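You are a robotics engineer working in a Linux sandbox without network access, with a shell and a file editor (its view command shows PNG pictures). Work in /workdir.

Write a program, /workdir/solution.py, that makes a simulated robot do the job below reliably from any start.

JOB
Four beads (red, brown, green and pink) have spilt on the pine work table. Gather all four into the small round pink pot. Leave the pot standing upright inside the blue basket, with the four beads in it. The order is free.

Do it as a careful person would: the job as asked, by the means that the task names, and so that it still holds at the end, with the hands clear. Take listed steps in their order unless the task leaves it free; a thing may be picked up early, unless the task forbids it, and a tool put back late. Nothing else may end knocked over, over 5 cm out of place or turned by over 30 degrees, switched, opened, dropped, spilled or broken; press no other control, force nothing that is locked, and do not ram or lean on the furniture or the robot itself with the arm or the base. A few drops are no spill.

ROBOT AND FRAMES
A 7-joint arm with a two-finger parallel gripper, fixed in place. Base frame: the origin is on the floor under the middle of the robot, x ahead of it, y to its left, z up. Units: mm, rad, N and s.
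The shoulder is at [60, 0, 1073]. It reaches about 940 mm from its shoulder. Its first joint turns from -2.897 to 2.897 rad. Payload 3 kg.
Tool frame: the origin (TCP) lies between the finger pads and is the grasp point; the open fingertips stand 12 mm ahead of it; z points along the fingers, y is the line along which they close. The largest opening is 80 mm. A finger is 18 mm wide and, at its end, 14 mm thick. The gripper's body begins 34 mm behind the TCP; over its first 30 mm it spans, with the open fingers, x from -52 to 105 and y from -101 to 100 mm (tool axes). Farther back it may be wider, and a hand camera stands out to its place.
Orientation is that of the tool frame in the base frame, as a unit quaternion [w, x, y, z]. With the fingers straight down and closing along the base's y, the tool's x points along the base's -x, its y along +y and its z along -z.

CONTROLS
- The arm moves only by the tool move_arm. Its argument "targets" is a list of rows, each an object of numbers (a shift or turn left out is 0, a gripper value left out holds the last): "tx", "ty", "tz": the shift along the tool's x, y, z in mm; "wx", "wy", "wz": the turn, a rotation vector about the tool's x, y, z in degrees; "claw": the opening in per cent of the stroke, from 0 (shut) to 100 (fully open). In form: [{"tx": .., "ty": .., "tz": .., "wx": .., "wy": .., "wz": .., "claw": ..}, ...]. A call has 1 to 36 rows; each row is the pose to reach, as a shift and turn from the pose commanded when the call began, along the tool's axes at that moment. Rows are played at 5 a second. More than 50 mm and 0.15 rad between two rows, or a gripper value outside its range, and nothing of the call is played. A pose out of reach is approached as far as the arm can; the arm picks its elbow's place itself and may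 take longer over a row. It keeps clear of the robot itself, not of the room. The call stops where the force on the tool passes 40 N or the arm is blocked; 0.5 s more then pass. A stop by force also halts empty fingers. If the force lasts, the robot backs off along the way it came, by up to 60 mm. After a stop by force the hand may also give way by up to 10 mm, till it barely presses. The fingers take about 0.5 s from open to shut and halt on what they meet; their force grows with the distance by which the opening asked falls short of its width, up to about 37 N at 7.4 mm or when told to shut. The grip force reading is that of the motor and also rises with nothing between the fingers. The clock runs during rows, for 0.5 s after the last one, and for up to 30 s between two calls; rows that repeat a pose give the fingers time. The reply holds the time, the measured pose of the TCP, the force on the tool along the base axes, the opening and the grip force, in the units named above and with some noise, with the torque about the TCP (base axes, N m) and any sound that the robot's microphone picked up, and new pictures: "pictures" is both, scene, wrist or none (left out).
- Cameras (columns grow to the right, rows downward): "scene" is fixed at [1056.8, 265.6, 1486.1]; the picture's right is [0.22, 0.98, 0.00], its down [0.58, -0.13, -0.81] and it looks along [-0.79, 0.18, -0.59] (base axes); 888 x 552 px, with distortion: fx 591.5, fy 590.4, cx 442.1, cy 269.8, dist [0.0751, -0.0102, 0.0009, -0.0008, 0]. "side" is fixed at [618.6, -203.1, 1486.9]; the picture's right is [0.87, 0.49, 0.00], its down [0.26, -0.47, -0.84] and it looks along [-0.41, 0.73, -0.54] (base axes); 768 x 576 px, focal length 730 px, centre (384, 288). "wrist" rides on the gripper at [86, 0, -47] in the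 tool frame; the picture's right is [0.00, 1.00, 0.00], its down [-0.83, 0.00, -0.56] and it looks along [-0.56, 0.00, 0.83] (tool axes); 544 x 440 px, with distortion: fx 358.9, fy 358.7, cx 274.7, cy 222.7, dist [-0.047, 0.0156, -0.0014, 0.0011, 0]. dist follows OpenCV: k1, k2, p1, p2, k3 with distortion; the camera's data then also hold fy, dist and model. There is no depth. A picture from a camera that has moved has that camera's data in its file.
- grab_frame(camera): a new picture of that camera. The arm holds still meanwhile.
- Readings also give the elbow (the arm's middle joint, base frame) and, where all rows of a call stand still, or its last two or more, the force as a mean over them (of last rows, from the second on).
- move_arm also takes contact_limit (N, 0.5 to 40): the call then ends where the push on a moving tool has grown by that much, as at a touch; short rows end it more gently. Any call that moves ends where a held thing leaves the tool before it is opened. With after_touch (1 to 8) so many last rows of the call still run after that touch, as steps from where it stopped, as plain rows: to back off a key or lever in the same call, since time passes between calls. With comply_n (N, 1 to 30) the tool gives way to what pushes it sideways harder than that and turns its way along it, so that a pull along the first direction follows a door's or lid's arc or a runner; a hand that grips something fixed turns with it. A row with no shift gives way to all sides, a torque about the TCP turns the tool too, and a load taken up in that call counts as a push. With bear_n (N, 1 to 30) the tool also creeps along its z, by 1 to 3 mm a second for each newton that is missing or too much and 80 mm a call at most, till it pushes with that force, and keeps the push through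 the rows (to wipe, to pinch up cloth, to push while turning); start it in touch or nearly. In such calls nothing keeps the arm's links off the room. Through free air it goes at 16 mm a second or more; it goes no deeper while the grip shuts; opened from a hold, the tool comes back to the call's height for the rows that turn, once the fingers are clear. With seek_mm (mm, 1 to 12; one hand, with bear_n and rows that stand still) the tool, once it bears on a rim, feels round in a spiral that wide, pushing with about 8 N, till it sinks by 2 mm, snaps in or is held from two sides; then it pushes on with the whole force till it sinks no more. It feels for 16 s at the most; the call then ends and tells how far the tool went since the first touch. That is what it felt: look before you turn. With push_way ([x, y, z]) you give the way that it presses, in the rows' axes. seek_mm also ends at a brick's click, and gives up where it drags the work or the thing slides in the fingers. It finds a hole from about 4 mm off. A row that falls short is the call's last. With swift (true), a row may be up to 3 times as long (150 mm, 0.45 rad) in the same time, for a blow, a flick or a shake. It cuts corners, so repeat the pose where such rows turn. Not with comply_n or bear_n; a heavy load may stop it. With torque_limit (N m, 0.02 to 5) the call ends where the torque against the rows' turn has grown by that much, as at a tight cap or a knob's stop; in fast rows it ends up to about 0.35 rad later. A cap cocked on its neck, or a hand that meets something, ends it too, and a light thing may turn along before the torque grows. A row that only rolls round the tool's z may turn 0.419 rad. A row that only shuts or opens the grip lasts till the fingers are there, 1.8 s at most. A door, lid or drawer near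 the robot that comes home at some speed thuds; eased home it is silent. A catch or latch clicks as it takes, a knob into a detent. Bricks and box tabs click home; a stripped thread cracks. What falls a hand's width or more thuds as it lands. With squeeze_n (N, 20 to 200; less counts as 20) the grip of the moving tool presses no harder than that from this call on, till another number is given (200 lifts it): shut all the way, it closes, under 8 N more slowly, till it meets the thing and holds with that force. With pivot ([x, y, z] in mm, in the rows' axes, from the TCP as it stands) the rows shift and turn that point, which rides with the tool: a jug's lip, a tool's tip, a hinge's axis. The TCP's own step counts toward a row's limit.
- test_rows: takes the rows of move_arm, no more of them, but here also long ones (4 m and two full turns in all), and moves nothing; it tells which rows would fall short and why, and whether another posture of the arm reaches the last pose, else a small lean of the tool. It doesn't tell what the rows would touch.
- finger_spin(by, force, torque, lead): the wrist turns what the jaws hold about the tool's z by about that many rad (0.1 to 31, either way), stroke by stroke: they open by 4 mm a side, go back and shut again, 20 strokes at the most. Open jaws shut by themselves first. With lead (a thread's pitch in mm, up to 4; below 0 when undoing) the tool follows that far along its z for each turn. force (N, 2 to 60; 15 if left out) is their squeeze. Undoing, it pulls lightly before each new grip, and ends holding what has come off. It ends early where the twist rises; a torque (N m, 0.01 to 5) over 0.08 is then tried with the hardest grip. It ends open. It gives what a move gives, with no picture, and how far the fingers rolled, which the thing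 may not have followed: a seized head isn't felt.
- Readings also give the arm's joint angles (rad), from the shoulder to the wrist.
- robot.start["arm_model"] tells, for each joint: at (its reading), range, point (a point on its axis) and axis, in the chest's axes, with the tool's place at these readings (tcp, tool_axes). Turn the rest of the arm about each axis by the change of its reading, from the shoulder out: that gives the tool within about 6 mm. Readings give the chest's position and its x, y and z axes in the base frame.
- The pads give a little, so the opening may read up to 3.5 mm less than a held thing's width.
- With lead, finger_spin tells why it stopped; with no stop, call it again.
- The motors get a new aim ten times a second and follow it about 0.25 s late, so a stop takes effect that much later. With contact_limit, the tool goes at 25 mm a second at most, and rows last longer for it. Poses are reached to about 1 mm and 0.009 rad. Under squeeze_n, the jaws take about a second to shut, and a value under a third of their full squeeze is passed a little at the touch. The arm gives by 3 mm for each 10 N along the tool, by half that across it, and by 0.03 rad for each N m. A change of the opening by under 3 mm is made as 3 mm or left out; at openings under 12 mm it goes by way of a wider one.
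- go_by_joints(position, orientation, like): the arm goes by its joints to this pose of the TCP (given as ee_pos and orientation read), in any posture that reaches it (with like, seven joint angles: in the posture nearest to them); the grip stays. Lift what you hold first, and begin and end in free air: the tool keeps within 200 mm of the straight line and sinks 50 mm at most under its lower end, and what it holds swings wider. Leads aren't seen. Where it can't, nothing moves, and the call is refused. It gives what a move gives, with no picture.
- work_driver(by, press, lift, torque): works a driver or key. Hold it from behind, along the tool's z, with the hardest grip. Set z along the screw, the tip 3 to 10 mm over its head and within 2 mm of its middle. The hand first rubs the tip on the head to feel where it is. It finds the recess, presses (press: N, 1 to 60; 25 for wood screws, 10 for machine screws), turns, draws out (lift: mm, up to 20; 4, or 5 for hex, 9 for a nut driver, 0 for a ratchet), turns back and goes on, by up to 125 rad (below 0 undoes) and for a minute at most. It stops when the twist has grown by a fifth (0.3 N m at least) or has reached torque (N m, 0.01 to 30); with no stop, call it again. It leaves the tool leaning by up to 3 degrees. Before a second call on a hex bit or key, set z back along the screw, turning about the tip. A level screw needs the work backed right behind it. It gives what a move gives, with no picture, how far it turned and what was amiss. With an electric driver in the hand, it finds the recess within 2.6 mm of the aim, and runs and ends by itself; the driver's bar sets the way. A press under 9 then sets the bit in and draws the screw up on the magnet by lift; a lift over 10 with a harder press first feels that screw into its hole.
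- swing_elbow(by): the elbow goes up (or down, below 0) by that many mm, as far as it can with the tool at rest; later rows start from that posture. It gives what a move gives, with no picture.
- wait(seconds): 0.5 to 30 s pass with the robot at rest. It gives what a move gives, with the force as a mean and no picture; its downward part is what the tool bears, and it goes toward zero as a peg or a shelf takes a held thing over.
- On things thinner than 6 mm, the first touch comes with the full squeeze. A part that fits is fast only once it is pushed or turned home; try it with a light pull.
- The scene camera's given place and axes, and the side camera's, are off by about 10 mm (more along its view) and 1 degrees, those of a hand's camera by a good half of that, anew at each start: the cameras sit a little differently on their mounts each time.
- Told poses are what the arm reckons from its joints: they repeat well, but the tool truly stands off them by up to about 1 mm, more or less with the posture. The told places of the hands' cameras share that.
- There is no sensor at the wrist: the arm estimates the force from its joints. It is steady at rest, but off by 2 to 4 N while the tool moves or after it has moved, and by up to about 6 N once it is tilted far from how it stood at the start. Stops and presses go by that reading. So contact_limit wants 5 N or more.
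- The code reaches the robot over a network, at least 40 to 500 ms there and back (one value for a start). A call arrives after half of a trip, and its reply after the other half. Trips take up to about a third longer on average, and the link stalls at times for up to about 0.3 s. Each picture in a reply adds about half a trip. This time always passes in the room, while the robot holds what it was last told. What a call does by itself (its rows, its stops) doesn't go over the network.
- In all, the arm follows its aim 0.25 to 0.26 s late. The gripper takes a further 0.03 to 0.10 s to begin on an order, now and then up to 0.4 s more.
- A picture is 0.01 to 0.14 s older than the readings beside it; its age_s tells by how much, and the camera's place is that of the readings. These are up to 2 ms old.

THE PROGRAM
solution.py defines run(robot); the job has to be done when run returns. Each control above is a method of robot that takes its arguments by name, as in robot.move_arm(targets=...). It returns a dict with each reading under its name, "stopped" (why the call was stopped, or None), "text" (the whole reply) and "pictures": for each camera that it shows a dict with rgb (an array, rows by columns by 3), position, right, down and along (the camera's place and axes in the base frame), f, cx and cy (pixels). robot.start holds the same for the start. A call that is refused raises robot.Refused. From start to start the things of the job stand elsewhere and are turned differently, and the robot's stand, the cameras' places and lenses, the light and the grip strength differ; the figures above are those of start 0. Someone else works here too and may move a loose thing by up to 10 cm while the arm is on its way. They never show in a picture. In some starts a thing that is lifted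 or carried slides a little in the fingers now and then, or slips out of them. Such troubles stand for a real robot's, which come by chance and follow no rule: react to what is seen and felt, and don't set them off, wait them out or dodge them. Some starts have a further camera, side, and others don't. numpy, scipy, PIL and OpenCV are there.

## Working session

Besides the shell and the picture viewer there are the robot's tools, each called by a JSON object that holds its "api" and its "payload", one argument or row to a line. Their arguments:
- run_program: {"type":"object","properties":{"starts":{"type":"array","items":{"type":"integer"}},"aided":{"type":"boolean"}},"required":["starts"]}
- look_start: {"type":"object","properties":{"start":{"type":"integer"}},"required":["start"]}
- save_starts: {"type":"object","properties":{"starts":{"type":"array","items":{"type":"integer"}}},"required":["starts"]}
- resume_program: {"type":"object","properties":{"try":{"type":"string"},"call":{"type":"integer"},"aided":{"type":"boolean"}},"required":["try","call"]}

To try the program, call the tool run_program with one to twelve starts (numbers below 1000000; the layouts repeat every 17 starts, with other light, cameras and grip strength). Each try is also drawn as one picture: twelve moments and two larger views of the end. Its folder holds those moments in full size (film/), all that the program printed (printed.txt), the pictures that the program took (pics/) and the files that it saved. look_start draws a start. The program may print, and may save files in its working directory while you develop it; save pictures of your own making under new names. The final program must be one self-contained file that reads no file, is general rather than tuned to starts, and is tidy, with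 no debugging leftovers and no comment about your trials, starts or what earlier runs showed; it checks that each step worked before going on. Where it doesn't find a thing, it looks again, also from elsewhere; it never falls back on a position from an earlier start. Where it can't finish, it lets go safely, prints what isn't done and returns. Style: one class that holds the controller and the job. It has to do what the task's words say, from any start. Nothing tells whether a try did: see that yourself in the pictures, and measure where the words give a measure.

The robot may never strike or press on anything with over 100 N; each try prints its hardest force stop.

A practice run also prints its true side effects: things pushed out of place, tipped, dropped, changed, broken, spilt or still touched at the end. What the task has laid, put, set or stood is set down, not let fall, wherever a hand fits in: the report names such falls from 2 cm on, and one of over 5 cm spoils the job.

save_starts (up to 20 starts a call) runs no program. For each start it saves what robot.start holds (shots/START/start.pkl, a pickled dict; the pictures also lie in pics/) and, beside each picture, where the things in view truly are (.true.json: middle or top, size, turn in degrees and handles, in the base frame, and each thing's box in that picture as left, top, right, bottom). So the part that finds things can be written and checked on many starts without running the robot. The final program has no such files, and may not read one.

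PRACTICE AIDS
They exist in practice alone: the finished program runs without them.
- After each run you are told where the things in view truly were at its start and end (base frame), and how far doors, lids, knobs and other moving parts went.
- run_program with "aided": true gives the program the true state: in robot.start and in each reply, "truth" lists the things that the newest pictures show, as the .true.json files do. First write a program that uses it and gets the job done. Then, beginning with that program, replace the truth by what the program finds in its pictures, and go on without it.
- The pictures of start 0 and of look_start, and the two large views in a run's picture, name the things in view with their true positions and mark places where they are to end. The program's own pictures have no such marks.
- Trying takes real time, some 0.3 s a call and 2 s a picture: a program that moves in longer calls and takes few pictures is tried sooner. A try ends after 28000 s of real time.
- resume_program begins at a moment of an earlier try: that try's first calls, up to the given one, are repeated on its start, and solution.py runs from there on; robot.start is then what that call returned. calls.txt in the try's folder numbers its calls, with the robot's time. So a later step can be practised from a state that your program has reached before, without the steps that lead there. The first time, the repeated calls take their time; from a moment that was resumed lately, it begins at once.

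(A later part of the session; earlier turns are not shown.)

```bash
cd /workdir && sed -n 420,800p dev/job.py
```

```text
        azimuth = self.polar([*target[:2], 0, 0, 0, 0])[1]
        poses = np.array([[0, 0, 0, azimuth - twist, 0, pitch - less] for twist in twists for less in (0, 15)], float)
        poses[:, :3] = (*target[:2], self.table_z) - tool_axes(poses) @ (CAMERA_PLACE + distance * CAMERA_AXIS)
        if self.pine is not None:
            poses[:, 2] = np.maximum(poses[:, 2], self.lowest(poses, self.moving_points(), 25.0))
        near = self.drawn_in(poses)
        cost = np.linalg.norm((near - poses)[:, :2], axis=1) + 1000.0 * (self.bend(near) > WRIST_BEND)
        cost += np.maximum(WRIST_NEAREST - self.stretch(near), 0)
        cost += 0.1 * np.abs(self.polar(near)[:, 3] - self.polar(self.pose)[3]) + 5.0 * (pitch - poses[:, 5])
        for bad in self.failed:
            cost += 50.0 * (np.linalg.norm(near[:, :3] - bad[:3], axis=1) < 15)
        self.travel(near[cost.argmin()])

    # ---------------------------------------------------------------- finding things

    @staticmethod
    def title(name):
        return f"{name} bead" if name in BEADS else name

    def within(self, vessel, xy):
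        return vessel in self.places and rim_distance(vessel, self.places[vessel], np.asarray(xy[:2])) < -10

    def ground(self, name, xy):
        """The height of what a thing at xy stands on."""
        below = {"basket": (), "pot": ("basket",)}.get(name, ("basket", "pot"))
        return self.table_z + sum(VESSELS[vessel]["floor"] for vessel in below if self.within(vessel, xy))

    def match(self, view, outline, name, place):
        """How well a patch covers a thing's silhouette, and how much of that silhouette is in view."""
        pixels = self.project(view, shape_points(name, place))
        model = filled(view["open"].shape, pixels) & view["open"]
        patch = cv2.fillPoly(np.zeros(model.shape, np.uint8), [outline], 1).astype(bool) & view["open"]
        if name in VESSELS:
            patch |= model & filled(model.shape, outline)
        whole = cv2.contourArea(cv2.convexHull(pixels.astype(np.float32)))
        return (model & patch).sum() / max((model | patch).sum(), 1), min(model.sum() / max(whole, 1), 1.0)

    def spot_bead(self, view, name, outline):
        """Take a patch for a bead; it matches worse the more other things crowd round it."""
        centre = cv2.moments(outline)
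        pixel = np.array([centre["m10"], centre["m01"]]) / centre["m00"]
        z = self.ground(name, self.locate(view, pixel, self.table_z + BEAD_HEIGHT / 2))
        place = np.array([*self.locate(view, pixel, z + BEAD_HEIGHT / 2)[:2], z, 0.0])
        match, share = self.match(view, outline, name, place)
        others = np.isin(view["labels"], [LABEL[colour] for colour in ("orange", "ochre", "pale blue", *BEADS)])
        ring = place[:2] + 1.8 * BEAD_RADIUS * heading(np.arange(0, 360, 15))
        crowd = self.sample(view, others, ring, z + BEAD_HEIGHT / 2).mean()
        return place, match - 0.4 * max(crowd - 0.2, 0), share

    def spot_vessel(self, view, name, outline):
        """Fit the silhouette of the pot or the basket to a patch's outline."""
        hull = filled(view["open"].shape, outline)
        border = view["open"] & (cv2.erode(hull.astype(np.uint8), disc(4)) == 0)
        edge = outline[border[outline[:, 1], outline[:, 0]]]
        edge = edge[::len(edge) // 120 + 1].astype(float)
        guess = self.locate(view, outline.mean(0), self.table_z + 0.6 * VESSELS[name]["height"])
        z, ways = self.ground(name, guess), heading(np.arange(0, 360, 3)).T
        if len(edge) < 20:
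            return np.array([*guess[:2], z, 0.0]), 0.0, 0.0

        def place_of(x):
            return np.array([x[0], x[1], z, x[2] if name == "basket" else 0.0])

        def gaps(x):
            return (edge @ ways - (self.project(view, shape_points(name, place_of(x))) @ ways).max(0)).max(1)

        starts = [(*guess[:2], yaw) for yaw in (0, 60, 120)] if name == "basket" else [guess[:2]]
        rough = min((least_squares(gaps, x, loss="soft_l1", f_scale=3.0, max_nfev=25) for x in starts),
                    key=lambda fit: fit.cost)
        place = place_of(least_squares(gaps, rough.x, loss="cauchy", f_scale=1.5, max_nfev=25).x)
        return place, *self.match(view, outline, name, place)

    def sightings(self, view, name):
        """Where a view may show a thing on the table: (place, match, share in view), best first."""
        mask = view["labels"] == LABEL[name]
        if name in BEADS:
            fringe = np.isin(view["labels"], (-1, LABEL["pink"]))
            gleam = fringe | (view["labels"] == LABEL["grey"])
            outlines = [outline for patches in (mask, mask | fringe, mask | gleam)
                        for outline in blobs(patches & view["open"], 25)
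                        if mask[filled(mask.shape, outline)].mean() > 0.5]
            found = [self.spot_bead(view, name, outline) for outline in outlines]
        else:
            if name == "pot":
                mask |= view["labels"] == LABEL["pink"]
            outlines = blobs(mask, 800 if name == "pot" else 6000)
            found = [self.spot_vessel(view, name, outline) for outline in outlines]
        best = []
        for seen in sorted(found, key=lambda seen: -seen[1]):
            if (self.on_map(self.edge_room, seen[0][:2]) > (-150 if name == "basket" else -45)
                    and all(np.linalg.norm(seen[0][:2] - other[0][:2]) > 12 for other in best)):
                best.append(seen)
        return best

    def notice(self, view, name, sought):
        """Note the place of a thing if a view shows it well; of a vessel that is sought, a part will do."""
        least_match, least_share = (0.62, 0.9) if name in BEADS else (0.85, 0.25 if sought else 0.8)
        for place, match, share in self.sightings(view, name):
            known = self.places.get(name)
            far = known is not None and np.linalg.norm(place[:2] - known[:2]) > 130
            close = name in BEADS and np.linalg.norm(place[:3] - view["position"]) < 170
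            if match >= least_match + 0.1 * (far or close) and share >= least_share:
                self.settle(name, place)
                return True
        return False

    def settle(self, name, place):
        """Take a place as a thing's own, and that spot out of the map of the clutter."""
        if name == "pot":
            self.pot_shifted |= name not in self.places or np.linalg.norm(place[:2] - self.places[name][:2]) > 5
        self.places[name] = place
        if name == "basket":
            foot = rim_distance(name, place, self.cells) < -VESSELS[name]["taper"] - 15
            self.set_table(np.vstack([self.table_corners, np.argwhere(foot)[:, ::-1]]))
        self.skylines.clear()
        if name in VESSELS:
            self.solid[0, rim_distance(name, place, self.cells) < 7] = False
        else:
            self.solid[0, np.linalg.norm(self.cells - place[:2], axis=-1) < BEAD_RADIUS + 7] = False

    def observe(self, name):
        """Take a picture from here and bring the map up to date; tells whether it shows the thing."""
        self.view = self.label(self.shoot(), self.pine)
        self.carve(self.view)
        for other in (*VESSELS, *BEADS):
            if other not in (name, self.held, *self.potted):
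                self.notice(self.view, other, False)
        return self.notice(self.view, name, True)

    def find(self, name):
        """Look closely at a thing; if it has gone, look from farther off, then all over the table."""
        close = 400.0 if name == "basket" else 225.0
        for attempt in range(2):
            for distance in (close, close + 130) if name in self.places else ():
                self.aim(self.places[name], distance)
                if self.observe(name) and (distance == close or name == "basket" or self.confirm(name, close)):
                    return
            self.places.pop(name, None)
            for target, distance, twist, pitch in self.survey_plan(attempt + 1):
                self.aim(target, distance, (twist,), pitch)
                if self.observe(name) and self.confirm(name, close):
                    return
        self.places.pop(name, None)
        raise RuntimeError(f"the {self.title(name)} is nowhere to be seen")

    def confirm(self, name, distance):
        self.aim(self.places[name], distance)
        return self.observe(name)

    def inspect_pot(self):
        """Look into the pot and note which beads lie in it, and where."""
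        self.find("pot")
        seen = self.beads_in_pot(self.view)
        if self.potted - set(seen):
            twist = self.polar(self.pose)[3]
            self.aim(self.places["pot"], 250.0, (twist - 70 if twist > -100 else twist + 70,), 22.0)
            if self.observe("pot"):
                seen = {**seen, **self.beads_in_pot(self.view)}
        self.places.update(seen)
        self.potted, self.pot_shifted = set(seen), False

    def beads_in_pot(self, view):
        """The beads that a view shows in the pot, whose floor tells the tint of the light in there.

        Only the pink bead can be confused with the pot itself, so a fleck of colour will do for the others.
        """
        pot = self.places["pot"]
        floor = np.column_stack([pot[:2] + 33 * heading(np.arange(0, 360, 15)), np.full(24, pot[2] + 4)])
        pixels = view["tone"][filled(view["open"].shape, self.project(view, floor)) & view["open"], :2]
        pixels = pixels[np.linalg.norm(pixels - self.pine[:2] - PALETTE["pot"], axis=1) < 0.3]
        tint = np.median(pixels, 0) - PALETTE["pot"] if len(pixels) > 50 else self.pine[:2]
        inside = dict(view, labels=classify(view["tone"], tint))
        seen = {}
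        for bead in BEADS:
            untouched = bead in self.places and bead not in self.handled
            if bead == self.held or (untouched and not self.within("pot", self.places[bead])):
                continue
            for place, match, _ in self.sightings(inside, bead):
                if match > (0.45 if bead == "pink" else 0.15) and np.linalg.norm(place[:2] - pot[:2]) < 31:
                    seen.setdefault(bead, place)
        return seen

    # ---------------------------------------------------------------- the survey and the map

    def on_map(self, grid, xy):
        index = np.clip(np.rint((xy - self.cells[0, 0]) / CELL), 0, MAP_CELLS - 1).astype(int)
        return grid[index[..., 1], index[..., 0]]

    def outline_table(self, views):
        """The table top: the hull of the largest patch that is pine in all the views that show it."""
        xy = self.cells.reshape(-1, 2)
        shown = sum(self.sample(view, view["open"], xy, self.table_z).astype(int) for view in views)
        pine = sum(self.sample(view, view["clean"], xy, self.table_z).astype(int) for view in views)
        mask = ((pine > 0) & (pine >= 0.7 * shown)).astype(np.uint8).reshape(MAP_CELLS, MAP_CELLS)
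        patches = blobs(cv2.morphologyEx(mask, cv2.MORPH_OPEN, disc(6)), 2000)
        if not patches:
            raise RuntimeError("the table is nowhere to be seen")
        self.set_table(max(patches, key=cv2.contourArea))

    def set_table(self, cells):
        """Take the hull of some cells (column, row) as the table top."""
        self.table_corners = cv2.convexHull(cells.astype(np.int32))[:, 0]
        top = filled(self.solid[0].shape, self.table_corners).astype(np.uint8)
        self.edge_room = CELL * (cv2.distanceTransform(top, cv2.DIST_L2, 5)
                                 - cv2.distanceTransform(1 - top, cv2.DIST_L2, 5))
        stand = MAP_CELLS / 2 + 300 / CELL * heading(np.arange(0, 360, 30))
        in_front = filled(top.shape, np.vstack([self.table_corners, stand]))
        self.open_air = (self.edge_room < 15) & (in_front | (self.edge_room > -75))
        self.skylines.clear()

    def survey_plan(self, round_):
        """Views (target, distance, twist, pitch) of all the table in reach, other ones each round."""
        away = self.cells[self.edge_room > 0] - self.shoulder[:2]
        radii, azimuths = np.linalg.norm(away, axis=1), np.degrees(np.arctan2(away[:, 1], away[:, 0]))
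        plan = []
        for radius, distance, twists, pitches in ((430, 380, (60, -40, -130), (30, 15, 35)),
                                                  (770, 420, (-180, -110, 0), (35, 25, 8))):
            ring = azimuths[np.abs(radii - radius) < 120]
            if len(ring) == 0:
                continue
            low, high = np.percentile(ring, (1, 99))
            count = int(np.radians(high - low) * radius / 330) + 1 + round_ // 2
            spots = [low + (high - low) * (k + 0.5) / count for k in range(count)]
            if plan:
                spots.reverse()
            plan += [(self.shoulder[:2] + radius * heading(azimuth), distance,
                      twists[(k + round_) % 3], pitches[(k + round_) % 3]) for k, azimuth in enumerate(spots)]
        return plan

    def shoot_from(self, plan):
        for target, distance, twist, pitch in plan:
            self.aim(target, distance, (twist,), pitch)
            self.views.append(self.shoot())

    def survey(self):
        """Look over the table, measure its height and the hand camera's mount, and map what is on it."""
        fixed = {camera: self.make_view(picture, False)
                 for camera, picture in self.robot.start["pictures"].items() if camera != "wrist"}
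        self.fixed_pine = {camera: pine_colour([view["tone"]]) for camera, view in fixed.items()}
        self.outline_table([self.label(view, self.fixed_pine[camera]) for camera, view in fixed.items()])
        self.grip(FULL_OPENING)
        for round_ in range(3):
            self.shoot_from(self.survey_plan(round_))
            pine = pine_colour([view["tone"] for view in self.views])
            self.outline_table([self.label(view, pine) for view in self.views])
            self.calibrate()
            if len(self.places) == len(BEADS) + 1:
                break
        if "pot" not in self.places:
            raise RuntimeError("the pot is nowhere to be seen")
        middle = np.mean([place[:2] for place in self.places.values()] + [self.places["pot"][:2]] * 3, 0)
        self.shoot_from([(middle, 300, twist, pitch) for twist, pitch in ((-170, 5), (-80, 45), (10, 20), (80, 0))])
        for _ in range(2):
            for view in self.views:
                self.label(view, pine)
            self.calibrate()
        self.outline_table(self.views)
        self.pine = pine
        for view in self.views:
            self.carve(view)
        for name, place in list(self.places.items()):
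            self.settle(name, place)
        baskets = [seen for view in self.views for seen in self.sightings(view, "basket") if seen[1] > 0.8]
        if baskets:
            self.places["basket"] = max(baskets, key=lambda seen: seen[1] * seen[2])[0]

    def calibrate(self):
        """Fit the camera's mount, the table's height and the things' places to all their sightings."""
        tracks = {}
        for name in ("pot", *BEADS):
            height = VESSELS["pot"]["height"] * 0.7 if name == "pot" else BEAD_HEIGHT / 2
            seen = [(view, place, match) for view in self.views for place, match, share in self.sightings(view, name)
                    if match > (0.8 if name == "pot" else 0.62) and share > 0.9]
            groups = [[one for one in seen if np.linalg.norm(one[1][:2] - place[:2]) < 30] for _, place, _ in seen]
            if groups:
                group = max(groups, key=lambda members: sum(match - 0.55 for _, _, match in members))
                tracks[name] = (height, np.median([place[:2] for _, place, _ in group], 0),
                                [(view, self.project(view, place[:3] + (0, 0, height))) for view, place, _ in group])

        def errors(x):
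            self.mount = x[:6]
            pixels = [self.project(view, (*xy, x[6] + height)) - pixel
                      for (height, _, track), xy in zip(tracks.values(), x[7:].reshape(-1, 2))
                      for view, pixel in track]
            return np.concatenate([x[:3] / 20, x[3:6] / 2, [(x[6] - USUAL_TABLE_HEIGHT) / 100], *pixels])

        x = np.concatenate([self.mount, [self.table_z], *[xy for _, xy, _ in tracks.values()]])
        for loss, scale in (("soft_l1", 1.5), ("cauchy", 0.8)):
            x = least_squares(errors, x, loss=loss, f_scale=scale).x
        self.mount, self.table_z = x[:6], x[6]
        self.places = {name: np.array([*xy, self.table_z, 0.0]) for name, xy in zip(tracks, x[7:].reshape(-1, 2))}

    def carve(self, view):
        """Clear from the map all the space through which a view shows the bare table."""
        self.skylines.clear()
        rows, columns = np.nonzero(self.solid[0] & (self.edge_room > -150))
        for level, height in enumerate(LEVELS):
            free = self.sample(view, view["bare"], self.cells[rows, columns], self.table_z + height)
            self.solid[level, rows[free], columns[free]] = False
            if level == 0:
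                rows, columns = rows[~free], columns[~free]

    def clutter(self, margin):
        """The height of all but the job's things over the table, grown by a margin; -inf on bare pine."""
        if margin not in self.skylines:
            heights = (self.solid * (LEVELS + 3).astype(np.uint8)[:, None, None]).max(0)
            heights[~self.solid[0] | self.open_air] = 0
            grow = cv2.dilate if margin > 0 else cv2.erode
            heights = grow(cv2.morphologyEx(heights, cv2.MORPH_OPEN, disc(1)), disc(round(abs(margin) / CELL)))
            self.skylines[margin] = np.where(heights > 0, heights + min(margin, 8.0), -np.inf)
        return self.table_z + self.skylines[margin]

    def skyline(self, xy, margin, without=()):
        """How low a point may come down at xy and keep the margin from everything on the table."""
        top = self.on_map(self.clutter(margin), xy)
        for name, place in self.places.items():
            if name in (self.held, *without) or (self.held == "pot" and name in self.potted):
                continue
            if name in VESSELS:
                top = np.maximum(top, vessel_skyline(name, place, xy, margin))
            else:
                near = np.linalg.norm(xy - place[:2], axis=-1) < BEAD_RADIUS + margin
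                top = np.where(near, np.maximum(top, place[2] + BEAD_HEIGHT + 0.6 * margin), top)
        return top

    def lowest(self, poses, points, margin, over_table=0.0, without=()):
        """For each pose, the lowest z of the tool at which its points keep clear."""
        placed = to_base(poses, points)
        top = np.maximum(self.skyline(placed[..., :2], margin, without), self.table_z + over_table)
        return poses[:, 2] + (top - placed[..., 2]).max(-1)

    def room(self, poses, points, without=()):
        """The widest margin that each pose keeps; below 0, a measure of how far it collides."""
        room, left = np.zeros(len(poses)), np.arange(len(poses))
        for margin in reversed(MARGINS):
            depth = self.lowest(poses[left], points, margin, without=without) - poses[left, 2]
            room[left] = margin - np.maximum(depth, 0) / 5
            left = left[depth > 0]
            if len(left) == 0:
                break
        return room

    # ---------------------------------------------------------------- the beads

    def plan_bead_grip(self, bead):
        """A pose with the bead between the pads, near their lowest corner, just over the table.

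        Where room is short, the hand stands off centre, so that one finger comes down closer to the bead.
        """
        options = np.array(list(product(range(0, 360, 10), (-25, -12, 0, 12, 22, 32, 42), (0, -4.5, 4.5))))
        yaw, pitch, off_centre = options.T
        aside = np.interp(pitch, (-42, -25, 0, 25, 42), (5, 4.5, 0, -4.5, -5))
        sin, cos = np.sin(np.radians(np.abs(pitch))), np.cos(np.radians(pitch))
        depth = (BEAD_HEIGHT / 2 - 2.0 - (9 - np.abs(aside)) * sin) / cos
        poses = np.zeros((len(options), 6))
        poses[:, 3], poses[:, 5] = yaw, pitch
        between_pads = np.column_stack([aside, off_centre, 12 - depth])[:, None]
        poses[:, :3] = self.places[bead][:3] + (0, 0, BEAD_HEIGHT / 2) - to_base(poses, between_pads)[:, 0]
        usable = self.reachable(poses) & (to_base(poses, BODY)[..., 2].min(1) > self.table_z + 10)
        if not usable.any():
            raise RuntimeError(f"the {bead} bead is out of reach")
        poses, awkward = poses[usable], (0.12 * np.abs(pitch) + 0.5 * np.abs(off_centre))[usable]
        room = self.room(poses, hand_points(BEAD_OPENING, 2 * BEAD_RADIUS), (bead,))
        fingers = to_base(poses, np.array([[0, 30.0, 0], [0, -30.0, 0]]))[..., :2]
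        over_edge = np.clip(15 - self.on_map(self.edge_room, fingers).min(1), 0, 40)
        return poses[self.choose(poses, np.interp(room, (-30, 3, 12), (-60, 6, 10)) - awkward - 0.08 * over_edge)]

    def pick_bead(self, bead):
        self.find(bead)
        if self.within("pot", self.places[bead]):
            return
        for _ in range(3):
            planned, pose = self.places[bead], self.plan_bead_grip(bead)
            self.grip(BEAD_OPENING)
            self.hover(pose, 42.0)
            if not self.observe(bead):
                self.failed.append(pose)
                raise RuntimeError(f"the {bead} bead is not under the hand")
            shift = self.places[bead][:2] - planned[:2]
            if np.linalg.norm(shift) < 4:
                break
```

```bash
cd /workdir && sed -n 800,1200p dev/job.py; cat mk.sh; cat dev/ed.py; cat dev/harness.py
```

```text
                break
        else:
            raise RuntimeError(f"the {bead} bead does not lie still")
        pose[:2] += shift
        if not self.descend(pose, 4.0) and self.pose[2] > pose[2] + 3.5:
            self.failed.append(pose)
            raise RuntimeError(f"the hand met something on its way down to the {bead} bead")
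        self.take(bead, (12.0, 21.0))

    def take(self, name, widths):
        """Shut the fingers on a thing, and check by their opening that they hold it."""
        self.grip(0.0)
        if not widths[0] <= self.width <= widths[1]:
            self.failed.append(self.pose)
            self.grip(min(self.width + 14, FULL_OPENING))
            raise RuntimeError(f"the fingers missed the {self.title(name)}")
        self.held, self.taken_at = name, self.pose
        self.handled.add(name)
        self.fallen.discard(name)
        self.load = (shape_points(name, self.places[name]) - self.pose[:3]) @ tool_axes(self.pose)

    def let_go(self, opening):
        self.held = None
        self.grip(opening)

    def plan_release(self):
        """The pose that brings the held bead lowest over a free spot of the pot's floor."""
        pot, bead = self.places["pot"], self.load
        spots = np.vstack([(0, 0)] + [radius * heading(np.arange(0, 360, 30)) for radius in (6, 11, 15, 19)])
        pitch = self.taken_at[5]
        poses = np.array([[0, 0, 0, yaw, 0, lean] for yaw in range(0, 360, 15) for lean in (0, 6, 12, 18, 24)], float)
        poses[:, :3] = pot[:3] - tool_axes(poses) @ bead.mean(0) + (0, 0, 25)
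        poses = poses[self.reachable(poses)]
        if len(poses) == 0:
            raise RuntimeError("the pot is out of reach")
        spots, poses = np.repeat(spots, len(poses), 0), np.tile(poses, (len(spots), 1))
        poses[:, :2] += spots
        points = np.vstack([hand_points(RELEASE_OPENING), bead])
        poses[:, 2] = self.lowest(poses, points[points[:, 2] > -66], 2.5) + 1.0
        fall = to_base(poses, bead)[..., 2].min(1) - pot[2] - VESSELS["pot"]["floor"]
        others = np.array([self.places[other][:2] - pot[:2] for other in self.potted] or [(99.0, 99.0)])
        space = np.linalg.norm(spots[:, None] - others, axis=-1).min(1)
        score = (-fall - 3 * np.maximum(fall - 16, 0) - 3 * np.maximum(21 - space, 0) - 0.05 * np.abs(poses[:, 5] - pitch)
                 + 0.9 * np.linalg.norm(spots, axis=1) * (len(self.potted) < len(BEADS) - 1))
        return poses[self.choose(poses, score)]

    def put_bead(self, bead):
        for _ in range(6):
            if self.pot_shifted:
                self.inspect_pot()
            planned, pose = self.places["pot"], self.plan_release()
            over_rim = planned[2] - self.table_z + VESSELS["pot"]["height"] + 7.0
            lift = self.raised(pose, 7.0, over_rim)[2] - pose[2]
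            self.hover(pose, lift)
            in_view = self.observe("pot")
            if not in_view:
                self.inspect_pot()
            shift = self.places["pot"][:2] - planned[:2]
            if np.linalg.norm(shift) > 5:
                continue
            if not in_view:
                self.hover(pose, lift)
            pose[:2] += shift
            if self.descend(pose, 3.0) or self.pose[2] < pose[2] + 3:
                self.let_go(RELEASE_OPENING)
                self.potted.add(bead)
                self.places[bead] = self.places["pot"]
                self.rise(45)
                return
            self.failed.append(pose)
            self.pot_shifted = True
            self.rise(pose[2] + lift - self.pose[2])
        raise RuntimeError(f"the {bead} bead would not go down into the pot")

    # ---------------------------------------------------------------- the pot and the basket

    def pot_grips(self, pot, yaws, sides, heights):
        """Poses that pinch the pot's wall, the pads lying flat on it."""
        vessel, poses = VESSELS["pot"], []
        for yaw, side, height in product(yaws, sides, heights):
            radius = vessel["half"][0] - vessel["wall"] / 2 - vessel["taper"] * (1 - height / vessel["height"])
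            pose = np.array([*pot[:2], pot[2] + height, yaw, side * wall_slope("pot"), POT_PITCH])
            pose[:2] -= side * radius * heading(yaw + 90) + 2.0 * heading(yaw)
            poses.append(pose)
        return np.array(poses)

    def fits_in_basket(self, grip, pot):
        """Poses in the basket's own frame that stand a pot held like this on its floor, and their room."""
        basket = np.zeros(4)
        load = (shape_points("pot", pot) + (0, 0, 1) - grip[:3]) @ tool_axes(grip)
        points = np.vstack([hand_points(POT_OPENING), load])
        z = grip[2] - pot[2] + VESSELS["basket"]["floor"]
        poses = np.array([[x, y, z, yaw + flip, *grip[4:]] for x, y, yaw, flip in
                          product(range(-25, 26, 5), range(-15, 16, 5), (-8, 0, 8), (0, 180))])
        placed, room = to_base(poses, points), np.full(len(poses), -1.0)
        for margin in MARGINS:
            room[(vessel_skyline("basket", basket, placed[..., :2], margin) <= placed[..., 2]).all(1)] = margin
        return poses[room >= 3], room[room >= 3]

    @staticmethod
    def from_basket(poses, basket):
        """Poses given in the basket's own frame, in the base frame."""
        out = np.array(poses, float)
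        out[..., :2] = spin(out[..., :2], basket[3])
        out[..., :4] += basket
        return out

    def basket_grips(self):
        """Poses in the basket's own frame that pinch the straight parts of its rim."""
        vessel, poses = VESSELS["basket"], []
        x, y = np.array(vessel["half"]) - 5.0
        for (along, across, inward), flip, side in product(((0, y, -90), (x, 0, 180), (x, 55, 180), (x, -55, 180)),
                                                           (0, 180), (1, -1)):
            poses.append([*spin((along, across), flip), vessel["height"] - 6,
                          inward + flip - 90 * side, side * wall_slope("basket"), 0.0])
        return np.array(poses)

    def plan_basket_place(self):
        """The nearest place to slide the basket to, if any, at which the hand reaches into it with room."""
        basket, pot = self.places["basket"], self.places["pot"]
        poses, room = self.fits_in_basket(self.pot_grips(pot, (0,), (1,), (32,))[0], pot)
        toward = self.polar([*basket, 0, 0])[1] + 180
        outline = shape_points("basket", np.zeros(4))
        rim, foot = np.split(outline, 2)
        outline = np.vstack([foot + (rim - foot) * share for share in (0.0, 0.3, 0.6, 1.0)])
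        outline = np.column_stack([spin(outline[:, :2], basket[3]), outline[:, 2]]) + basket[:3]
        best = -np.inf, basket
        for turn in (0, 15, -15, 30, -30, 45, -45):
            shifts = np.arange(0, 260, 10)[:, None] * heading(toward + turn)
            swept = outline + np.pad(shifts, ((0, 0), (0, 1)))[:, None]
            new = rim_distance("basket", basket, swept[..., :2]) > 12
            blocked = (new & (self.skyline(swept[..., :2], 6.0, ("basket",)) > swept[..., 2] + 12)).any(1)
            edge = self.on_map(self.edge_room, swept[:, :len(foot), :2]).min(1)
            for shift, stop, overhang in zip(shifts, np.logical_or.accumulate(blocked), min(edge[0], 0) - edge):
                if stop or overhang > 25:
                    break
                place = basket + (*shift, 0, 0)
                fits = self.from_basket(poses, place)
                spare = room[self.reachable(fits) & (self.stretch(fits) < WRIST_REACH - 8 * shift.any())].max(initial=-99)
                score = min(spare, 12) - 3.5 * shift.any() - 0.01 * np.linalg.norm(shift) - 0.1 * max(overhang, 0)
                best = max(best, (score, place), key=lambda entry: entry[0])
        return best[1]

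    def slide_basket(self, goal):
        """Take the basket by its rim and slide it over the table to a place."""
        basket, grips = self.places["basket"], self.basket_grips()
        goal = np.array([*goal[:3], basket[3] + wrap(goal[3] - basket[3], -90, 180)])
        starts, ends = self.from_basket(grips, basket), self.from_basket(grips, goal)
        way = (goal - basket)[:2] / max(np.linalg.norm((goal - basket)[:2]), 1)
        lever = np.abs((starts[:, :2] - basket[:2]) @ (way[1], -way[0]))
        score = -0.05 * lever - 0.02 * np.maximum(self.stretch(starts), self.stretch(ends))
        turns_freely = np.abs(self.polar(starts)[:, 3] - self.polar(ends)[:, 3]) < 90
        best = self.choose(starts, np.where(self.reachable(ends) & turns_freely, score, -np.inf))
        self.grip(BASKET_OPENING)
        self.hover(starts[best], 40.0)
        if not self.descend(starts[best], 2.0):
            self.failed.append(starts[best])
            raise RuntimeError("the hand met something on its way down to the basket's rim")
        self.take("basket", (1.5, 12.0))
        self.play([ends[best]], 5.0, 1.5, contact_limit=15)
        self.let_go(BASKET_OPENING)
        self.rise(40)
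        moved = [name for name in ("pot", *BEADS) if name in self.places and self.within("basket", self.places[name])]
        for name in moved:
            self.places[name] = self.places[name] + (*(goal - basket)[:2], 0, 0)
        self.places["basket"] = goal
        self.find("basket")

    def pick_pot(self):
        for _ in range(3):
            self.inspect_pot()
            planned = self.places["pot"]
            poses = self.pot_grips(planned, range(0, 360, 10), (1, -1), (30, 33, 36, 38))
            poses = poses[self.reachable(poses) & self.reachable(poses + 60 * UP)]
            if len(poses) == 0:
                raise RuntimeError("the pot is out of reach")
            points = hand_points(POT_OPENING, 3.0)
            outside = self.room(poses, points, ("pot", *self.potted))
            inside = self.room(poses, finger_points(POT_OPENING).reshape(-1, 3), ("pot",))
            score = np.minimum(outside, 8) + 2 * np.minimum(inside, 3) - 0.3 * (poses[:, 2] - planned[2])
            pose = poses[self.choose(poses, score)]
            self.grip(POT_OPENING)
            self.hover(pose, 50.0)
            if not self.observe("pot"):
                self.failed.append(pose)
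                raise RuntimeError("the pot is not under the hand")
            shift = self.places["pot"][:2] - planned[:2]
            if np.linalg.norm(shift) < 5:
                break
        else:
            raise RuntimeError("the pot does not stand still")
        pose[:2] += shift
        if not self.descend(pose, 5.0) and self.pose[2] > pose[2] + 5:
            self.failed.append(pose)
            raise RuntimeError("the hand met something on its way down to the pot's rim")
        self.take("pot", (1.5, 8.0))

    def watch_basket(self):
        """Which pixels of the fixed cameras show the basket, and which the bare table round it."""
        masks = []
        for camera, pine in self.fixed_pine.items():
            view = self.label(self.make_view(self.robot.grab_frame(camera=camera)["pictures"][camera], False), pine)
            outline = self.project(view, shape_points("basket", self.places["basket"]))
            near = filled(view["open"].shape, outline.mean(0) + 1.5 * (outline - outline.mean(0)))
            masks.append((near & (view["labels"] == LABEL["basket"]), near & view["clean"]))
        return masks

    def basket_moved(self, before):
        """Whether basket and table have changed places in the fixed cameras' pictures."""
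        return any(blobs((basket & now_bare) | (bare & now_basket), 60)
                   for (basket, bare), (now_basket, now_bare) in zip(before, self.watch_basket()))

    def put_pot(self, watched):
        fits, room = self.fits_in_basket(self.taken_at, self.places["pot"])
        room = room - 0.03 * np.linalg.norm(fits[:, :2], axis=1)
        lift = VESSELS["basket"]["height"] + 18
        for _ in range(3):
            poses = self.from_basket(fits, self.places["basket"])
            pose = poses[self.choose(poses, room - 0.01 * self.stretch(poses))]
            self.hover(pose, lift)
            if not self.basket_moved(watched):
                break
            self.find("basket")
            watched = self.watch_basket()
        else:
            raise RuntimeError("the basket does not stand still")
        self.descend(pose - UP, 14.0)
        if self.pose[2] > pose[2] + 16:
            self.failed.append(pose)
            self.rise(pose[2] + lift - self.pose[2])
            raise RuntimeError("the hand met something on its way down into the basket")
        centre = to_base(self.pose, self.load).mean(0)
        self.let_go(POT_OPENING)
        self.settle("pot", np.array([*centre[:2], self.ground("pot", centre), 0.0]))
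        self.rise(lift)

    def stow_pot(self):
        """Stand the pot in the basket, first drawing that nearer if the hand cannot reach into it."""
        if "pot" not in self.places:
            self.inspect_pot()
        if self.pot_is_stowed():
            return
        self.find("basket")
        place = self.plan_basket_place()
        if np.linalg.norm(place[:2] - self.places["basket"][:2]) > 1:
            if "basket" not in self.handled:
                self.basket_home = self.places["basket"]
            self.slide_basket(place)
        watched = self.watch_basket()
        self.pick_pot()
        self.put_pot(watched)

    def basket_is_home(self):
        if "basket" not in self.handled:
            return True
        if "basket" not in self.places:
            return False
        off = self.places["basket"] - self.basket_home
        return np.linalg.norm(off[:2]) < 12 and abs(wrap(off[3], -90, 180)) < 6

    # ---------------------------------------------------------------- the job

    def recover(self, height=150.0):
        """Set down whatever is held on a free spot, open the fingers and lift the hand clear."""
        if self.held and self.held != "basket":
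            shifts = np.array(list(product(range(-240, 241, 30), repeat=2)), float)
            poses = np.tile(self.taken_at, (len(shifts), 1))
            poses[:, :2] += shifts
            poses[:, 2] += self.table_z - to_base(self.taken_at, self.load)[:, 2].min()
            room = self.room(poses + 0.5 * UP, np.vstack([hand_points(BEAD_OPENING), self.load]))
            inland = np.minimum(self.on_map(self.edge_room, poses[:, :2]), 100)
            pose = poses[self.choose(poses, room + 0.3 * inland - 0.01 * np.linalg.norm(shifts, axis=1))]
            self.hover(pose, 15.0)
            self.descend(pose, 15.0)
            centre = to_base(self.pose, self.load).mean(0)
            self.settle(self.held, np.array([*centre[:2], self.table_z, 0.0]))
        self.let_go(min(max(self.width + 5, POT_OPENING), FULL_OPENING))
        self.rise(max(self.table_z + height - self.pose[2], 0))

    def unload_here(self):
        """The last resort: lower what is held straight down until it rests, and leave it there."""
        if self.held:
            self.descend(self.pose + (self.table_z - to_base(self.pose, self.load)[:, 2].min()) * UP, 15.0)
            self.places.pop(self.held, None)
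            self.let_go(self.width + 5)
        self.recover()

    def attempt(self, step, *arguments):
        """Do a step; if it fails in any way, say why and make the hand safe. Tells whether it worked."""
        for count, action in enumerate([lambda: step(*arguments), *[self.recover] * 3, self.unload_here]):
            try:
                action()
                return count == 0
            except Exception as trouble:
                print(f"Setback: {trouble}.")
        return False

    def gather(self, bead):
        if "pot" not in self.places:
            self.find("pot")
        self.pick_bead(bead)
        if self.held:
            self.put_bead(bead)

    def pot_is_stowed(self):
        return "pot" in self.places and "pot" not in self.fallen and self.within("basket", self.places["pot"])

    def run(self):
        if not self.attempt(self.survey):
            print("Not done: the survey failed, so nothing was moved.")
            return
        self.attempt(self.find, "basket")
        tries = dict.fromkeys((*BEADS, "pot", "basket"), 5)
        while True:
            loose = [bead for bead in BEADS if bead not in self.potted and tries[bead] > 0]
            if loose:
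                bead = max(loose, key=lambda name: (name in self.places, tries[name]))
                tries[bead] -= 1 if bead in self.places else 3
                self.attempt(self.gather, bead)
                self.attempt(self.inspect_pot)
            elif not self.pot_is_stowed() and tries["pot"] > 0:
                tries["pot"] -= 1
                self.attempt(self.stow_pot)
                self.attempt(self.inspect_pot)
            elif not self.basket_is_home() and tries["basket"] > 0:
                tries["basket"] -= 1
                if self.attempt(self.find, "basket"):
                    self.attempt(self.slide_basket, self.basket_home)
                self.attempt(self.inspect_pot)
            else:
                break
        self.attempt(self.recover, 250.0)
        missing = [f"the {bead} bead is not in the pot" for bead in BEADS if bead not in self.potted]
        missing += ["the pot is not set down in the basket"] * (not self.pot_is_stowed())
        missing += ["the basket is not back in its place"] * (not self.basket_is_home())
        print("Not done: " + "; ".join(missing) + "." if missing else "Done: the pot stands in the basket with all four beads.")


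def run(robot):
    BeadJob(robot).run()
#!/bin/sh
cat /workdir/dev/job.py /workdir/dev/harness.py > /workdir/solution.py
mkdir -p /workdir/dev/hist; n=$(ls /workdir/runs | tail -1 | cut -c1-3); cp /workdir/dev/job.py /workdir/dev/hist/after_$n.py
python3 -c "import ast;ast.parse(open('/workdir/solution.py').read())"
class Ed:
    def __init__(s,p='/workdir/dev/job.py'): s.p=p; s.s=open(p).read()
    def __call__(s,a,b,n=1):
        assert s.s.count(a)==n,(s.s.count(a),a)
        s.s=s.s.replace(a,b)
    def save(s): open(s.p,'w').write(s.s)


# ---- development harness (not part of the final program)
import pickle as _pk, time as _tm, traceback as _tb
np.set_printoptions(suppress=True, precision=1, linewidth=200)
_T = open('trace.txt', 'w'); _print = print
def _tp(*a): _print(*a, file=_T, flush=True)
def print(*a): _print(*a); _tp(*a)
class _Log:
    def __init__(s, robot):
        s.r = robot; s.Refused = robot.Refused; s.start = robot.start; s.calls = []; s.last = robot.start; s.events = []
        s.note('start', {}, robot.start)
    def note(s, name, kw, rep):
        lean = dict(rep); lean['pictures'] = {c: {**p, 'rgb': cv2.imencode('.png', p['rgb'])[1]} for c, p in rep.get('pictures', {}).items()}
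        s.calls.append((name, kw, lean))
        if 'ee_pos' in rep: s.last = rep
        if rep.get('stopped'): _tp('   STOP call', len(s.calls) - 1, rep['ee_pos'], rep['gripper_width'], rep['stopped'][:110])
        elif name == 'move_arm' and 'short' in rep['text']: _tp('   SHORT call', len(s.calls) - 1, [l for l in rep['text'].split('\n') if 'short' in l][0][:200])
        if name == 'test_rows' and 'short' in rep['text']: _tp('   test:', rep['text'][:150])
        for line in rep['text'].split('\n'):
            if 'sound' in line or 'thud' in line: _tp('   SOUND call', len(s.calls) - 1, line)
    def __getattr__(s, name):
        def call(**kw):
            rep = getattr(s.r, name)(**kw); s.note(name, kw, rep); return rep
        return call
def _trace(name):
    inner = getattr(BeadJob, name)
    def outer(self, *a):
        out = inner(self, *a)
        L = self.robot
        if name == 'calibrate': _tp('  calibrate', self.table_z.round(2), self.mount.round(2), {k: v[:2] for k, v in self.places.items()})
        elif name == 'take': _tp(f'  [{len(L.calls)-1} t={L.last["time"]}] take', a[0], self.pose, self.width, self.places[a[0]])
        elif name == 'let_go': _tp(f'  [{len(L.calls)-1}] let_go', self.pose)
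        elif name == 'inspect_pot': _tp(f'  [{len(L.calls)-1}] in pot', self.places['pot'], {k: (self.places[k] - self.places['pot'])[:2] for k in self.potted})
        elif name == 'plan_basket_place': _tp('  basket', self.places['basket'], '->', out)
        elif name == 'survey': _tp(f'  [{len(L.calls)-1}] surveyed', len(self.views), self.places.get('basket'))
        return out
    setattr(BeadJob, name, outer)
for _n in 'calibrate take let_go inspect_pot plan_basket_place survey'.split(): _trace(_n)
def run(robot):
    log = _Log(robot); t0 = _tm.process_time()
    try:
        BeadJob(log).run()
    finally:
        _tp('cpu', round(_tm.process_time() - t0)); _pk.dump(log.calls, open('log.pkl', 'wb'))
```

```bash
cd /workdir && cat dev/replay.py dev/t3.py dev/stats.py dev/lg.py; ls runs | tail -20; cat runs/018_start23/trace.txt | head -60; ls runs/018_start23
```

```text
"""Replay a logged run against the solution that produced it (or a newer one), stopping at a call."""
import sys,importlib.util,glob,os
sys.path.insert(0,'/workdir/dev')
from lg import *
class Halt(BaseException): pass
class Fake:
    class Refused(Exception): pass
    def __init__(s,calls,stop): s.calls=calls; s.i=0; s.stop=stop; s.start=dec(calls[0][2])
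    def __getattr__(s,name):
        def call(**kw):
            if s.i>=s.stop or s.i+1>=len(s.calls): raise Halt('stop')
            if s.calls[s.i+1][0]!=name: raise Halt(f'diverged at {s.i+1}: {name} vs {s.calls[s.i+1][0]}')
            s.i+=1; return dec(s.calls[s.i][2])
        return call
def module(path='/workdir/dev/job.py'):
    sp=importlib.util.spec_from_file_location('job',path); m=importlib.util.module_from_spec(sp); sp.loader.exec_module(m); return m
def replay(run,stop,path='/workdir/dev/job.py'):
    m=module(path); calls=load(run); j=m.BeadJob(Fake(calls,stop))
    try: j.run()
    except Halt as h: print('halt',h)
    return m,j,calls
def view_at(j,calls,i):
    rep=dec(calls[i][2]); j.read([c[2] for c in calls[:i+1] if 'ee_pos' in c[2]][-1])
    v=j.label(j.make_view(rep['pictures']['wrist'],True),j.pine); v['rgb']=rep['pictures']['wrist']['rgb']; return v
COL=np.array([(140,180,210),(128,128,128),(255,220,180),(0,140,255),(0,170,190),(230,130,230),(200,80,0),(0,0,255),(20,60,120),(0,220,0),(200,200,255),(0,0,0)]+[(0,0,0)]*4,np.uint8)
def overlay(m,j,v,things):
    a=v['rgb'][...,::-1].copy(); b=COL[v['labels']].copy(); b[~v['open']]//=3
    for n,p in things:
        h=cv2.convexHull((j.project(v,m.shape_points(n,p))*16).astype(np.int32))
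        for im in (a,b): cv2.polylines(im,[h],True,(0,255,255),1,cv2.LINE_AA,4)
    return np.hstack([a,b])
import sys; sys.path.insert(0,'/workdir/dev')
from replay import *
def mapim(m,j,path):
    h=j.clutter(0.0)-j.table_z; im=np.zeros((740,740,3),np.uint8); im[j.edge_room>0]=(90,140,170); im[j.open_air]//=2
    k=h>0; im[k]=cv2.applyColorMap(np.clip(h*2,0,255).astype(np.uint8),cv2.COLORMAP_JET)[k]
    for n,p in j.places.items():
        pts=m.shape_points(n,p)[:,:2]; 
        for part in (np.split(pts,2) if n in m.VESSELS else [pts]):
            cv2.polylines(im,[cv2.convexHull(((part-j.cells[0,0])/m.CELL*16).astype(np.int32))],True,(255,255,255),1,cv2.LINE_AA,4)
    im=im[::-1][:400,270:]; cv2.imwrite(path,cv2.resize(im,None,fx=2.5,fy=2.5,interpolation=cv2.INTER_NEAREST))
if __name__=='__main__':
    m,j,calls=replay('18_23',117)
    mapim(m,j,'pics/o.png')
    pickle.dump({k:v for k,v in j.__dict__.items() if k not in('robot','views')},open('dev/state23.pkl','wb'))
import sys,re,glob,pickle; sys.path.insert(0,'/workdir/dev')
from replay import *
from multiprocessing import Pool
def nums(s): return np.array([float(x) for x in re.findall(r'-?\d+\.?\d*',s)])
def setup(d):
    m=module(); calls=pickle.load(open(d+'/log.pkl','rb')); tr=open(d+'/trace.txt').read().split('\n')
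    cal=[l for l in tr if 'calibrate' in l][-1]; j=m.BeadJob(Fake(calls,0))
    v=nums(cal.split('{')[0]); j.table_z=v[0]; j.mount=v[1:7]
    n=int(re.search(r'\[(\d+)\] surveyed','\n'.join(tr)).group(1))
    views={}
    for i,c in enumerate(calls):
        if 'ee_pos' in c[2]: j.read(c[2])
        if c[0]=='grab_frame' and 'wrist' in c[2]['pictures']:
            p=dec(c[2])['pictures']['wrist']; views[i]=j.make_view(p,True); views[i]['rgb']=p['rgb']; views[i]['z']=j.pose[2]; views[i]['w']=j.width
    j.pine=m.pine_colour([v['tone'] for i,v in views.items() if i<=n])
    for v in views.values(): j.label(v,j.pine)
    j.outline_table([v for i,v in views.items() if i<=n])
    return m,j,calls,tr,views,n
def one(d):
    try: m,j,calls,tr,views,n=setup(d)
    except Exception as e: return []
    takes={b:[] for b in m.BEADS}
    for l in tr:
        g=re.search(r'\] take (\w+) \[(.*?)\]',l)
        if g and g.group(1) in takes: takes[g.group(1)].append(nums(g.group(2))[:2])
    pots=[nums(l.split('in pot')[1].split('{')[0])[:2] for l in tr if ' in pot [' in l]
    out=[]
    for i,v in views.items():
        for b in m.BEADS:
            for place,match,share in j.sightings(v,b):
                if match<0.55 or share<0.9 or (pots and min(np.linalg.norm(place[:2]-p) for p in pots)<50): continue
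                true=min([np.linalg.norm(place[:2]-t) for t in takes[b]] or [999])<15
                px=j.project(v,place[:3]+(0,0,8)); dist=np.linalg.norm(j.camera(v)[0]-place[:3])
                x,y=np.clip(np.rint(px).astype(int),30,(513,409)); 
                out.append(dict(d=d[5:],i=i,b=b,true=true,match=match,dist=dist,place=place,crop=v['rgb'][y-30:y+30,x-30:x+30].copy(),survey=i<=n))
    return out
if __name__=='__main__':
    ds=sorted(glob.glob('runs/01[2-9]*')+glob.glob('runs/02*'))
    with Pool(4) as p: res=sum(p.map(one,ds),[])
    pickle.dump(res,open('dev/stats.pkl','wb')); print(len(res))
import pickle,sys,glob,cv2,numpy as np
sys.path.insert(0,'/workdir/dev')
np.set_printoptions(suppress=True,precision=1,linewidth=200)
def load(run):
    a,_,b=str(run).partition('_'); d=glob.glob(f'/workdir/runs/{int(a):03d}_start{b or "*"}')[0]
    calls=pickle.load(open(d+'/log.pkl','rb'))
    return calls
def dec(rep):
    r=dict(rep); r['pictures']={c:{**p,'rgb':cv2.imdecode(p['rgb'],1)} for c,p in rep.get('pictures',{}).items()}
    return r
def sheet(calls,idx,path,n=4,w=400):
    ims=[]
    for i in idx:
        for c,p in dec(calls[i][2])['pictures'].items():
            im=p['rgb'][...,::-1].copy(); im=cv2.resize(im,(w,int(w*0.8)),interpolation=cv2.INTER_AREA)
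            cv2.putText(im,str(i),(4,18),0,0.6,(0,255,255),2); ims.append(im)
    while len(ims)%n: ims.append(ims[0]*0)
    cv2.imwrite(path,np.vstack([np.hstack(ims[i:i+n]) for i in range(0,len(ims),n)]))
if __name__=='__main__':
    calls=load(sys.argv[1]); a,b=int(sys.argv[2]),int(sys.argv[3])
    from scipy.spatial.transform import Rotation
    for i in range(a,min(b+1,len(calls))):
        name,kw,rep=calls[i]
        if 'ee_pos' in rep:
            w,x,y,z=rep['orientation']; e=Rotation.from_quat([x,y,z,w]).as_euler('ZXY',degrees=True); e[2]=(e[2])%360-180
            print(i,name,len(kw.get('targets',[])),{k:v for k,v in kw.items() if k!='targets'},rep['time'],np.array(rep['ee_pos']),e,'w',rep['gripper_width'],'gf',rep['gripper_force'],'F',np.array(rep['force']),(rep['stopped'] or '')[:60])
        else: print(i,name,rep['text'][:100])
    idx=[i for i in range(a,min(b+1,len(calls))) if calls[i][2].get('pictures')]
    if idx: sheet(calls,idx[:int(sys.argv[4]) if len(sys.argv)>4 else 16],'/workdir/pics/sheet.png')
014_start0
014_start10
014_start3
014_start8
015_start1
015_start14
015_start5
015_start7
016_start15
016_start2
016_start4
016_start9
017_start11
017_start12
017_start16
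017_start6
018_start18
018_start23
018_start29
018_start31
  calibrate 757.03 [ 2.7 -3.6 -1.1  0.7  0.3 -0.1] {'pot': array([562.9, 372. ]), 'red': array([673.7, 459.8]), 'brown': array([359.4, 362.4]), 'green': array([327.7, 500. ]), 'pink': array([458.8, 493.7])}
  calibrate 760.38 [ 3.1 -2.8 -3.6  0.7  0.3 -0. ] {'pot': array([562.5, 371.9]), 'red': array([673.1, 459. ]), 'brown': array([359.4, 362.1]), 'green': array([327.5, 499.8]), 'pink': array([458.8, 493.2])}
  calibrate 760.24 [ 3.4 -3.1 -3.7  0.7  0.3 -0.1] {'pot': array([562.6, 371.9]), 'red': array([673.2, 459.2]), 'brown': array([359.4, 362.1]), 'green': array([327.6, 499.8]), 'pink': array([458.7, 493.2])}
  [25] surveyed 9 [181.2 902.3 760.2 -30.8]
  [39 t=105.1] take red [ 671.6  458.   774.1 -150.1   -0.1    0.1] 17.7 [672.3 457.9 760.2   0. ]
  [45] let_go [ 570.4  375.9  784.1 -149.7    0.1   12.1]
  [48] in pot [563.1 371.4 760.2   0. ] {'red': array([18.2,  9.8])}
  [57 t=138.3] take brown [ 360.1  361.   774.2 -140.1   -0.     0.3] 18.2 [360.1 361.4 760.2   0. ]
  [64] let_go [558.3 364.6 783.5  60.3   0.1  12. ]
  [67] in pot [563.  372.3 760.2   0. ] {'red': array([18.2,  9.7]), 'brown': array([ -6.8, -10.4])}
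  [76 t=177.0] take green [328.4 499.8 774.6  70.   -0.1   0.2] 18.2 [328.4 499.3 760.2   0. ]
  [82] let_go [555.1 384.6 794.1 119.9   0.4   5.8]
  [85] in pot [562.  373.7 760.2   0. ] {'green': array([-5. ,  8.1]), 'red': array([18.3,  9.2]), 'brown': array([ -6.8, -11.6])}
Setback: the pink bead is not under the hand.
  [92] let_go [459.  493.3 816.5 140.1   0.   -0.1]
  [95] in pot [562.1 373.4 760.2   0. ] {'green': array([-5.2,  8.1]), 'red': array([18.3,  9.2]), 'brown': array([ -6.8, -11.6])}
  [104 t=231.4] take pink [550.5 470.4 774.5 130.3  -0.   -0.3] 17.9 [550.8 470.4 760.2   0. ]
  [110] let_go [574.8 364.9 795.7 150.2  -0.1  -0.1]
  [113] in pot [562.2 374.1 760.2   0. ] {'green': array([-5.3,  7.3]), 'red': array([17.5,  8.9]), 'brown': array([ -6.6, -11.9]), 'pink': array([ 13.3, -10.2])}
  basket [180.5 898.6 760.2 -31.4] -> [180.5 898.6 760.2 -31.4]
  [121] in pot [562.1 373.6 760.2   0. ] {'green': array([-5.2,  7.1]), 'red': array([17.6,  8.7]), 'brown': array([ -6.8, -12.2]), 'pink': array([ 13.4, -10.4])}
  [128 t=278.1] take pot [570.8 414.  793.3 170.4   5.3  20.1] 4.4 [561.7 374.3 760.2   0. ]
Setback: no pose in reach fits.
  [133] let_go [570.4 413.7 793.5 170.4   5.3  20.1]
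  [136] in pot [564.3 373.3 760.2   0. ] {'green': array([-4. ,  7.1]), 'red': array([23.3, 12.4]), 'brown': array([  0.5, -12.6]), 'pink': array([19.4, -9.7])}
  basket [180.1 898.8 760.2 -31.7] -> [180.1 898.8 760.2 -31.7]
  [144] in pot [564.4 373.2 760.2   0. ] {'green': array([-4. ,  6.9]), 'red': array([23.1, 12.3]), 'brown': array([  0.5, -12.8]), 'pink': array([19.4, -9.8])}
  [151 t=324.1] take pot [530.1 351.8 790.5 120.   -4.9  20.2] 4.7 [564.5 374.  760.2   0. ]
Setback: no pose in reach fits.
  [156] let_go [530.2 412.3 790.4 119.7  -4.8  20.1]
  [159] in pot [565.8 432.1 760.2   0. ] {'green': array([-4.4,  7.1]), 'red': array([23.8, 10.3]), 'brown': array([ -0.5, -12.1]), 'pink': array([ 18.5, -10.7])}
  basket [180.2 898.3 760.2 148.8] -> [180.2 898.3 760.2 148.8]
  [165] in pot [565.8 431.2 760.2   0. ] {'green': array([-4.2,  6.9]), 'red': array([23.5, 10.1]), 'brown': array([ -0.6, -12.3]), 'pink': array([ 18.4, -11. ])}
  [173 t=370.0] take pot [529.  415.3 790.4 110.3  -5.   20. ] 4.4 [565.7 432.1 760.2   0. ]
Setback: no pose in reach fits.
  [178] let_go [528.5 415.3 790.5 110.4  -5.1  20.4]
  [181] in pot [566.6 428.6 760.2   0. ] {'green': array([-4.1,  9. ]), 'red': array([20.6, 13.9]), 'brown': array([ -1.4, -10.4]), 'pink': array([ 16.4, -10. ])}
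  basket [180.4 898.4 760.2 148.6] -> [180.4 898.4 760.2 148.6]
  [188] in pot [566.7 427.7 760.2   0. ] {'green': array([-4. ,  8.9]), 'red': array([20.4, 13.6]), 'brown': array([ -1.5, -10.9]), 'pink': array([ 16.5, -10.2])}
  [196 t=419.3] take pot [529.6 413.1 789.8 110.2  -4.8  20. ] 4.7 [566.7 428.4 760.2   0. ]
Setback: no pose in reach fits.
  [201] let_go [529.2 413.9 789.8 110.2  -4.8  20. ]
  [204] in pot [567.3 427.9 760.2   0. ] {'green': array([-5.9, 10.8]), 'red': array([18.1, 16.3]), 'brown': array([-2.8, -8.8]), 'pink': array([14.8, -7.1])}
  basket [179.9 898.5 760.2 -31.3] -> [179.9 898.5 760.2 -31.3]
  [211] in pot [567.7 426.5 760.2   0. ] {'green': array([-5.7, 10.7]), 'red': array([18. , 16.2]), 'brown': array([-2.7, -9.1]), 'pink': array([14.8, -7.2])}
  [219 t=468.9] take pot [530.6 411.1 790.5 109.8  -5.2  19.9] 4.7 [567.5 427.4 760.2   0. ]
Setback: no pose in reach fits.
  [224] let_go [530.3 411.  790.8 109.8  -5.1  19.8]
  [227] in pot [568.6 425.  760.2   0. ] {'green': array([-5.9, 11.7]), 'red': array([16.5, 18.4]), 'brown': array([-4.4, -7.7]), 'pink': array([13.6, -5. ])}
  [228] let_go [558.1 460.7 900.8 106.2  -0.2  30.3]
Not done: the pot is not set down in the basket.
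cpu 52
calls.txt
film
film.png
log.pkl
pics
printed.txt
solution.py
trace.txt
```

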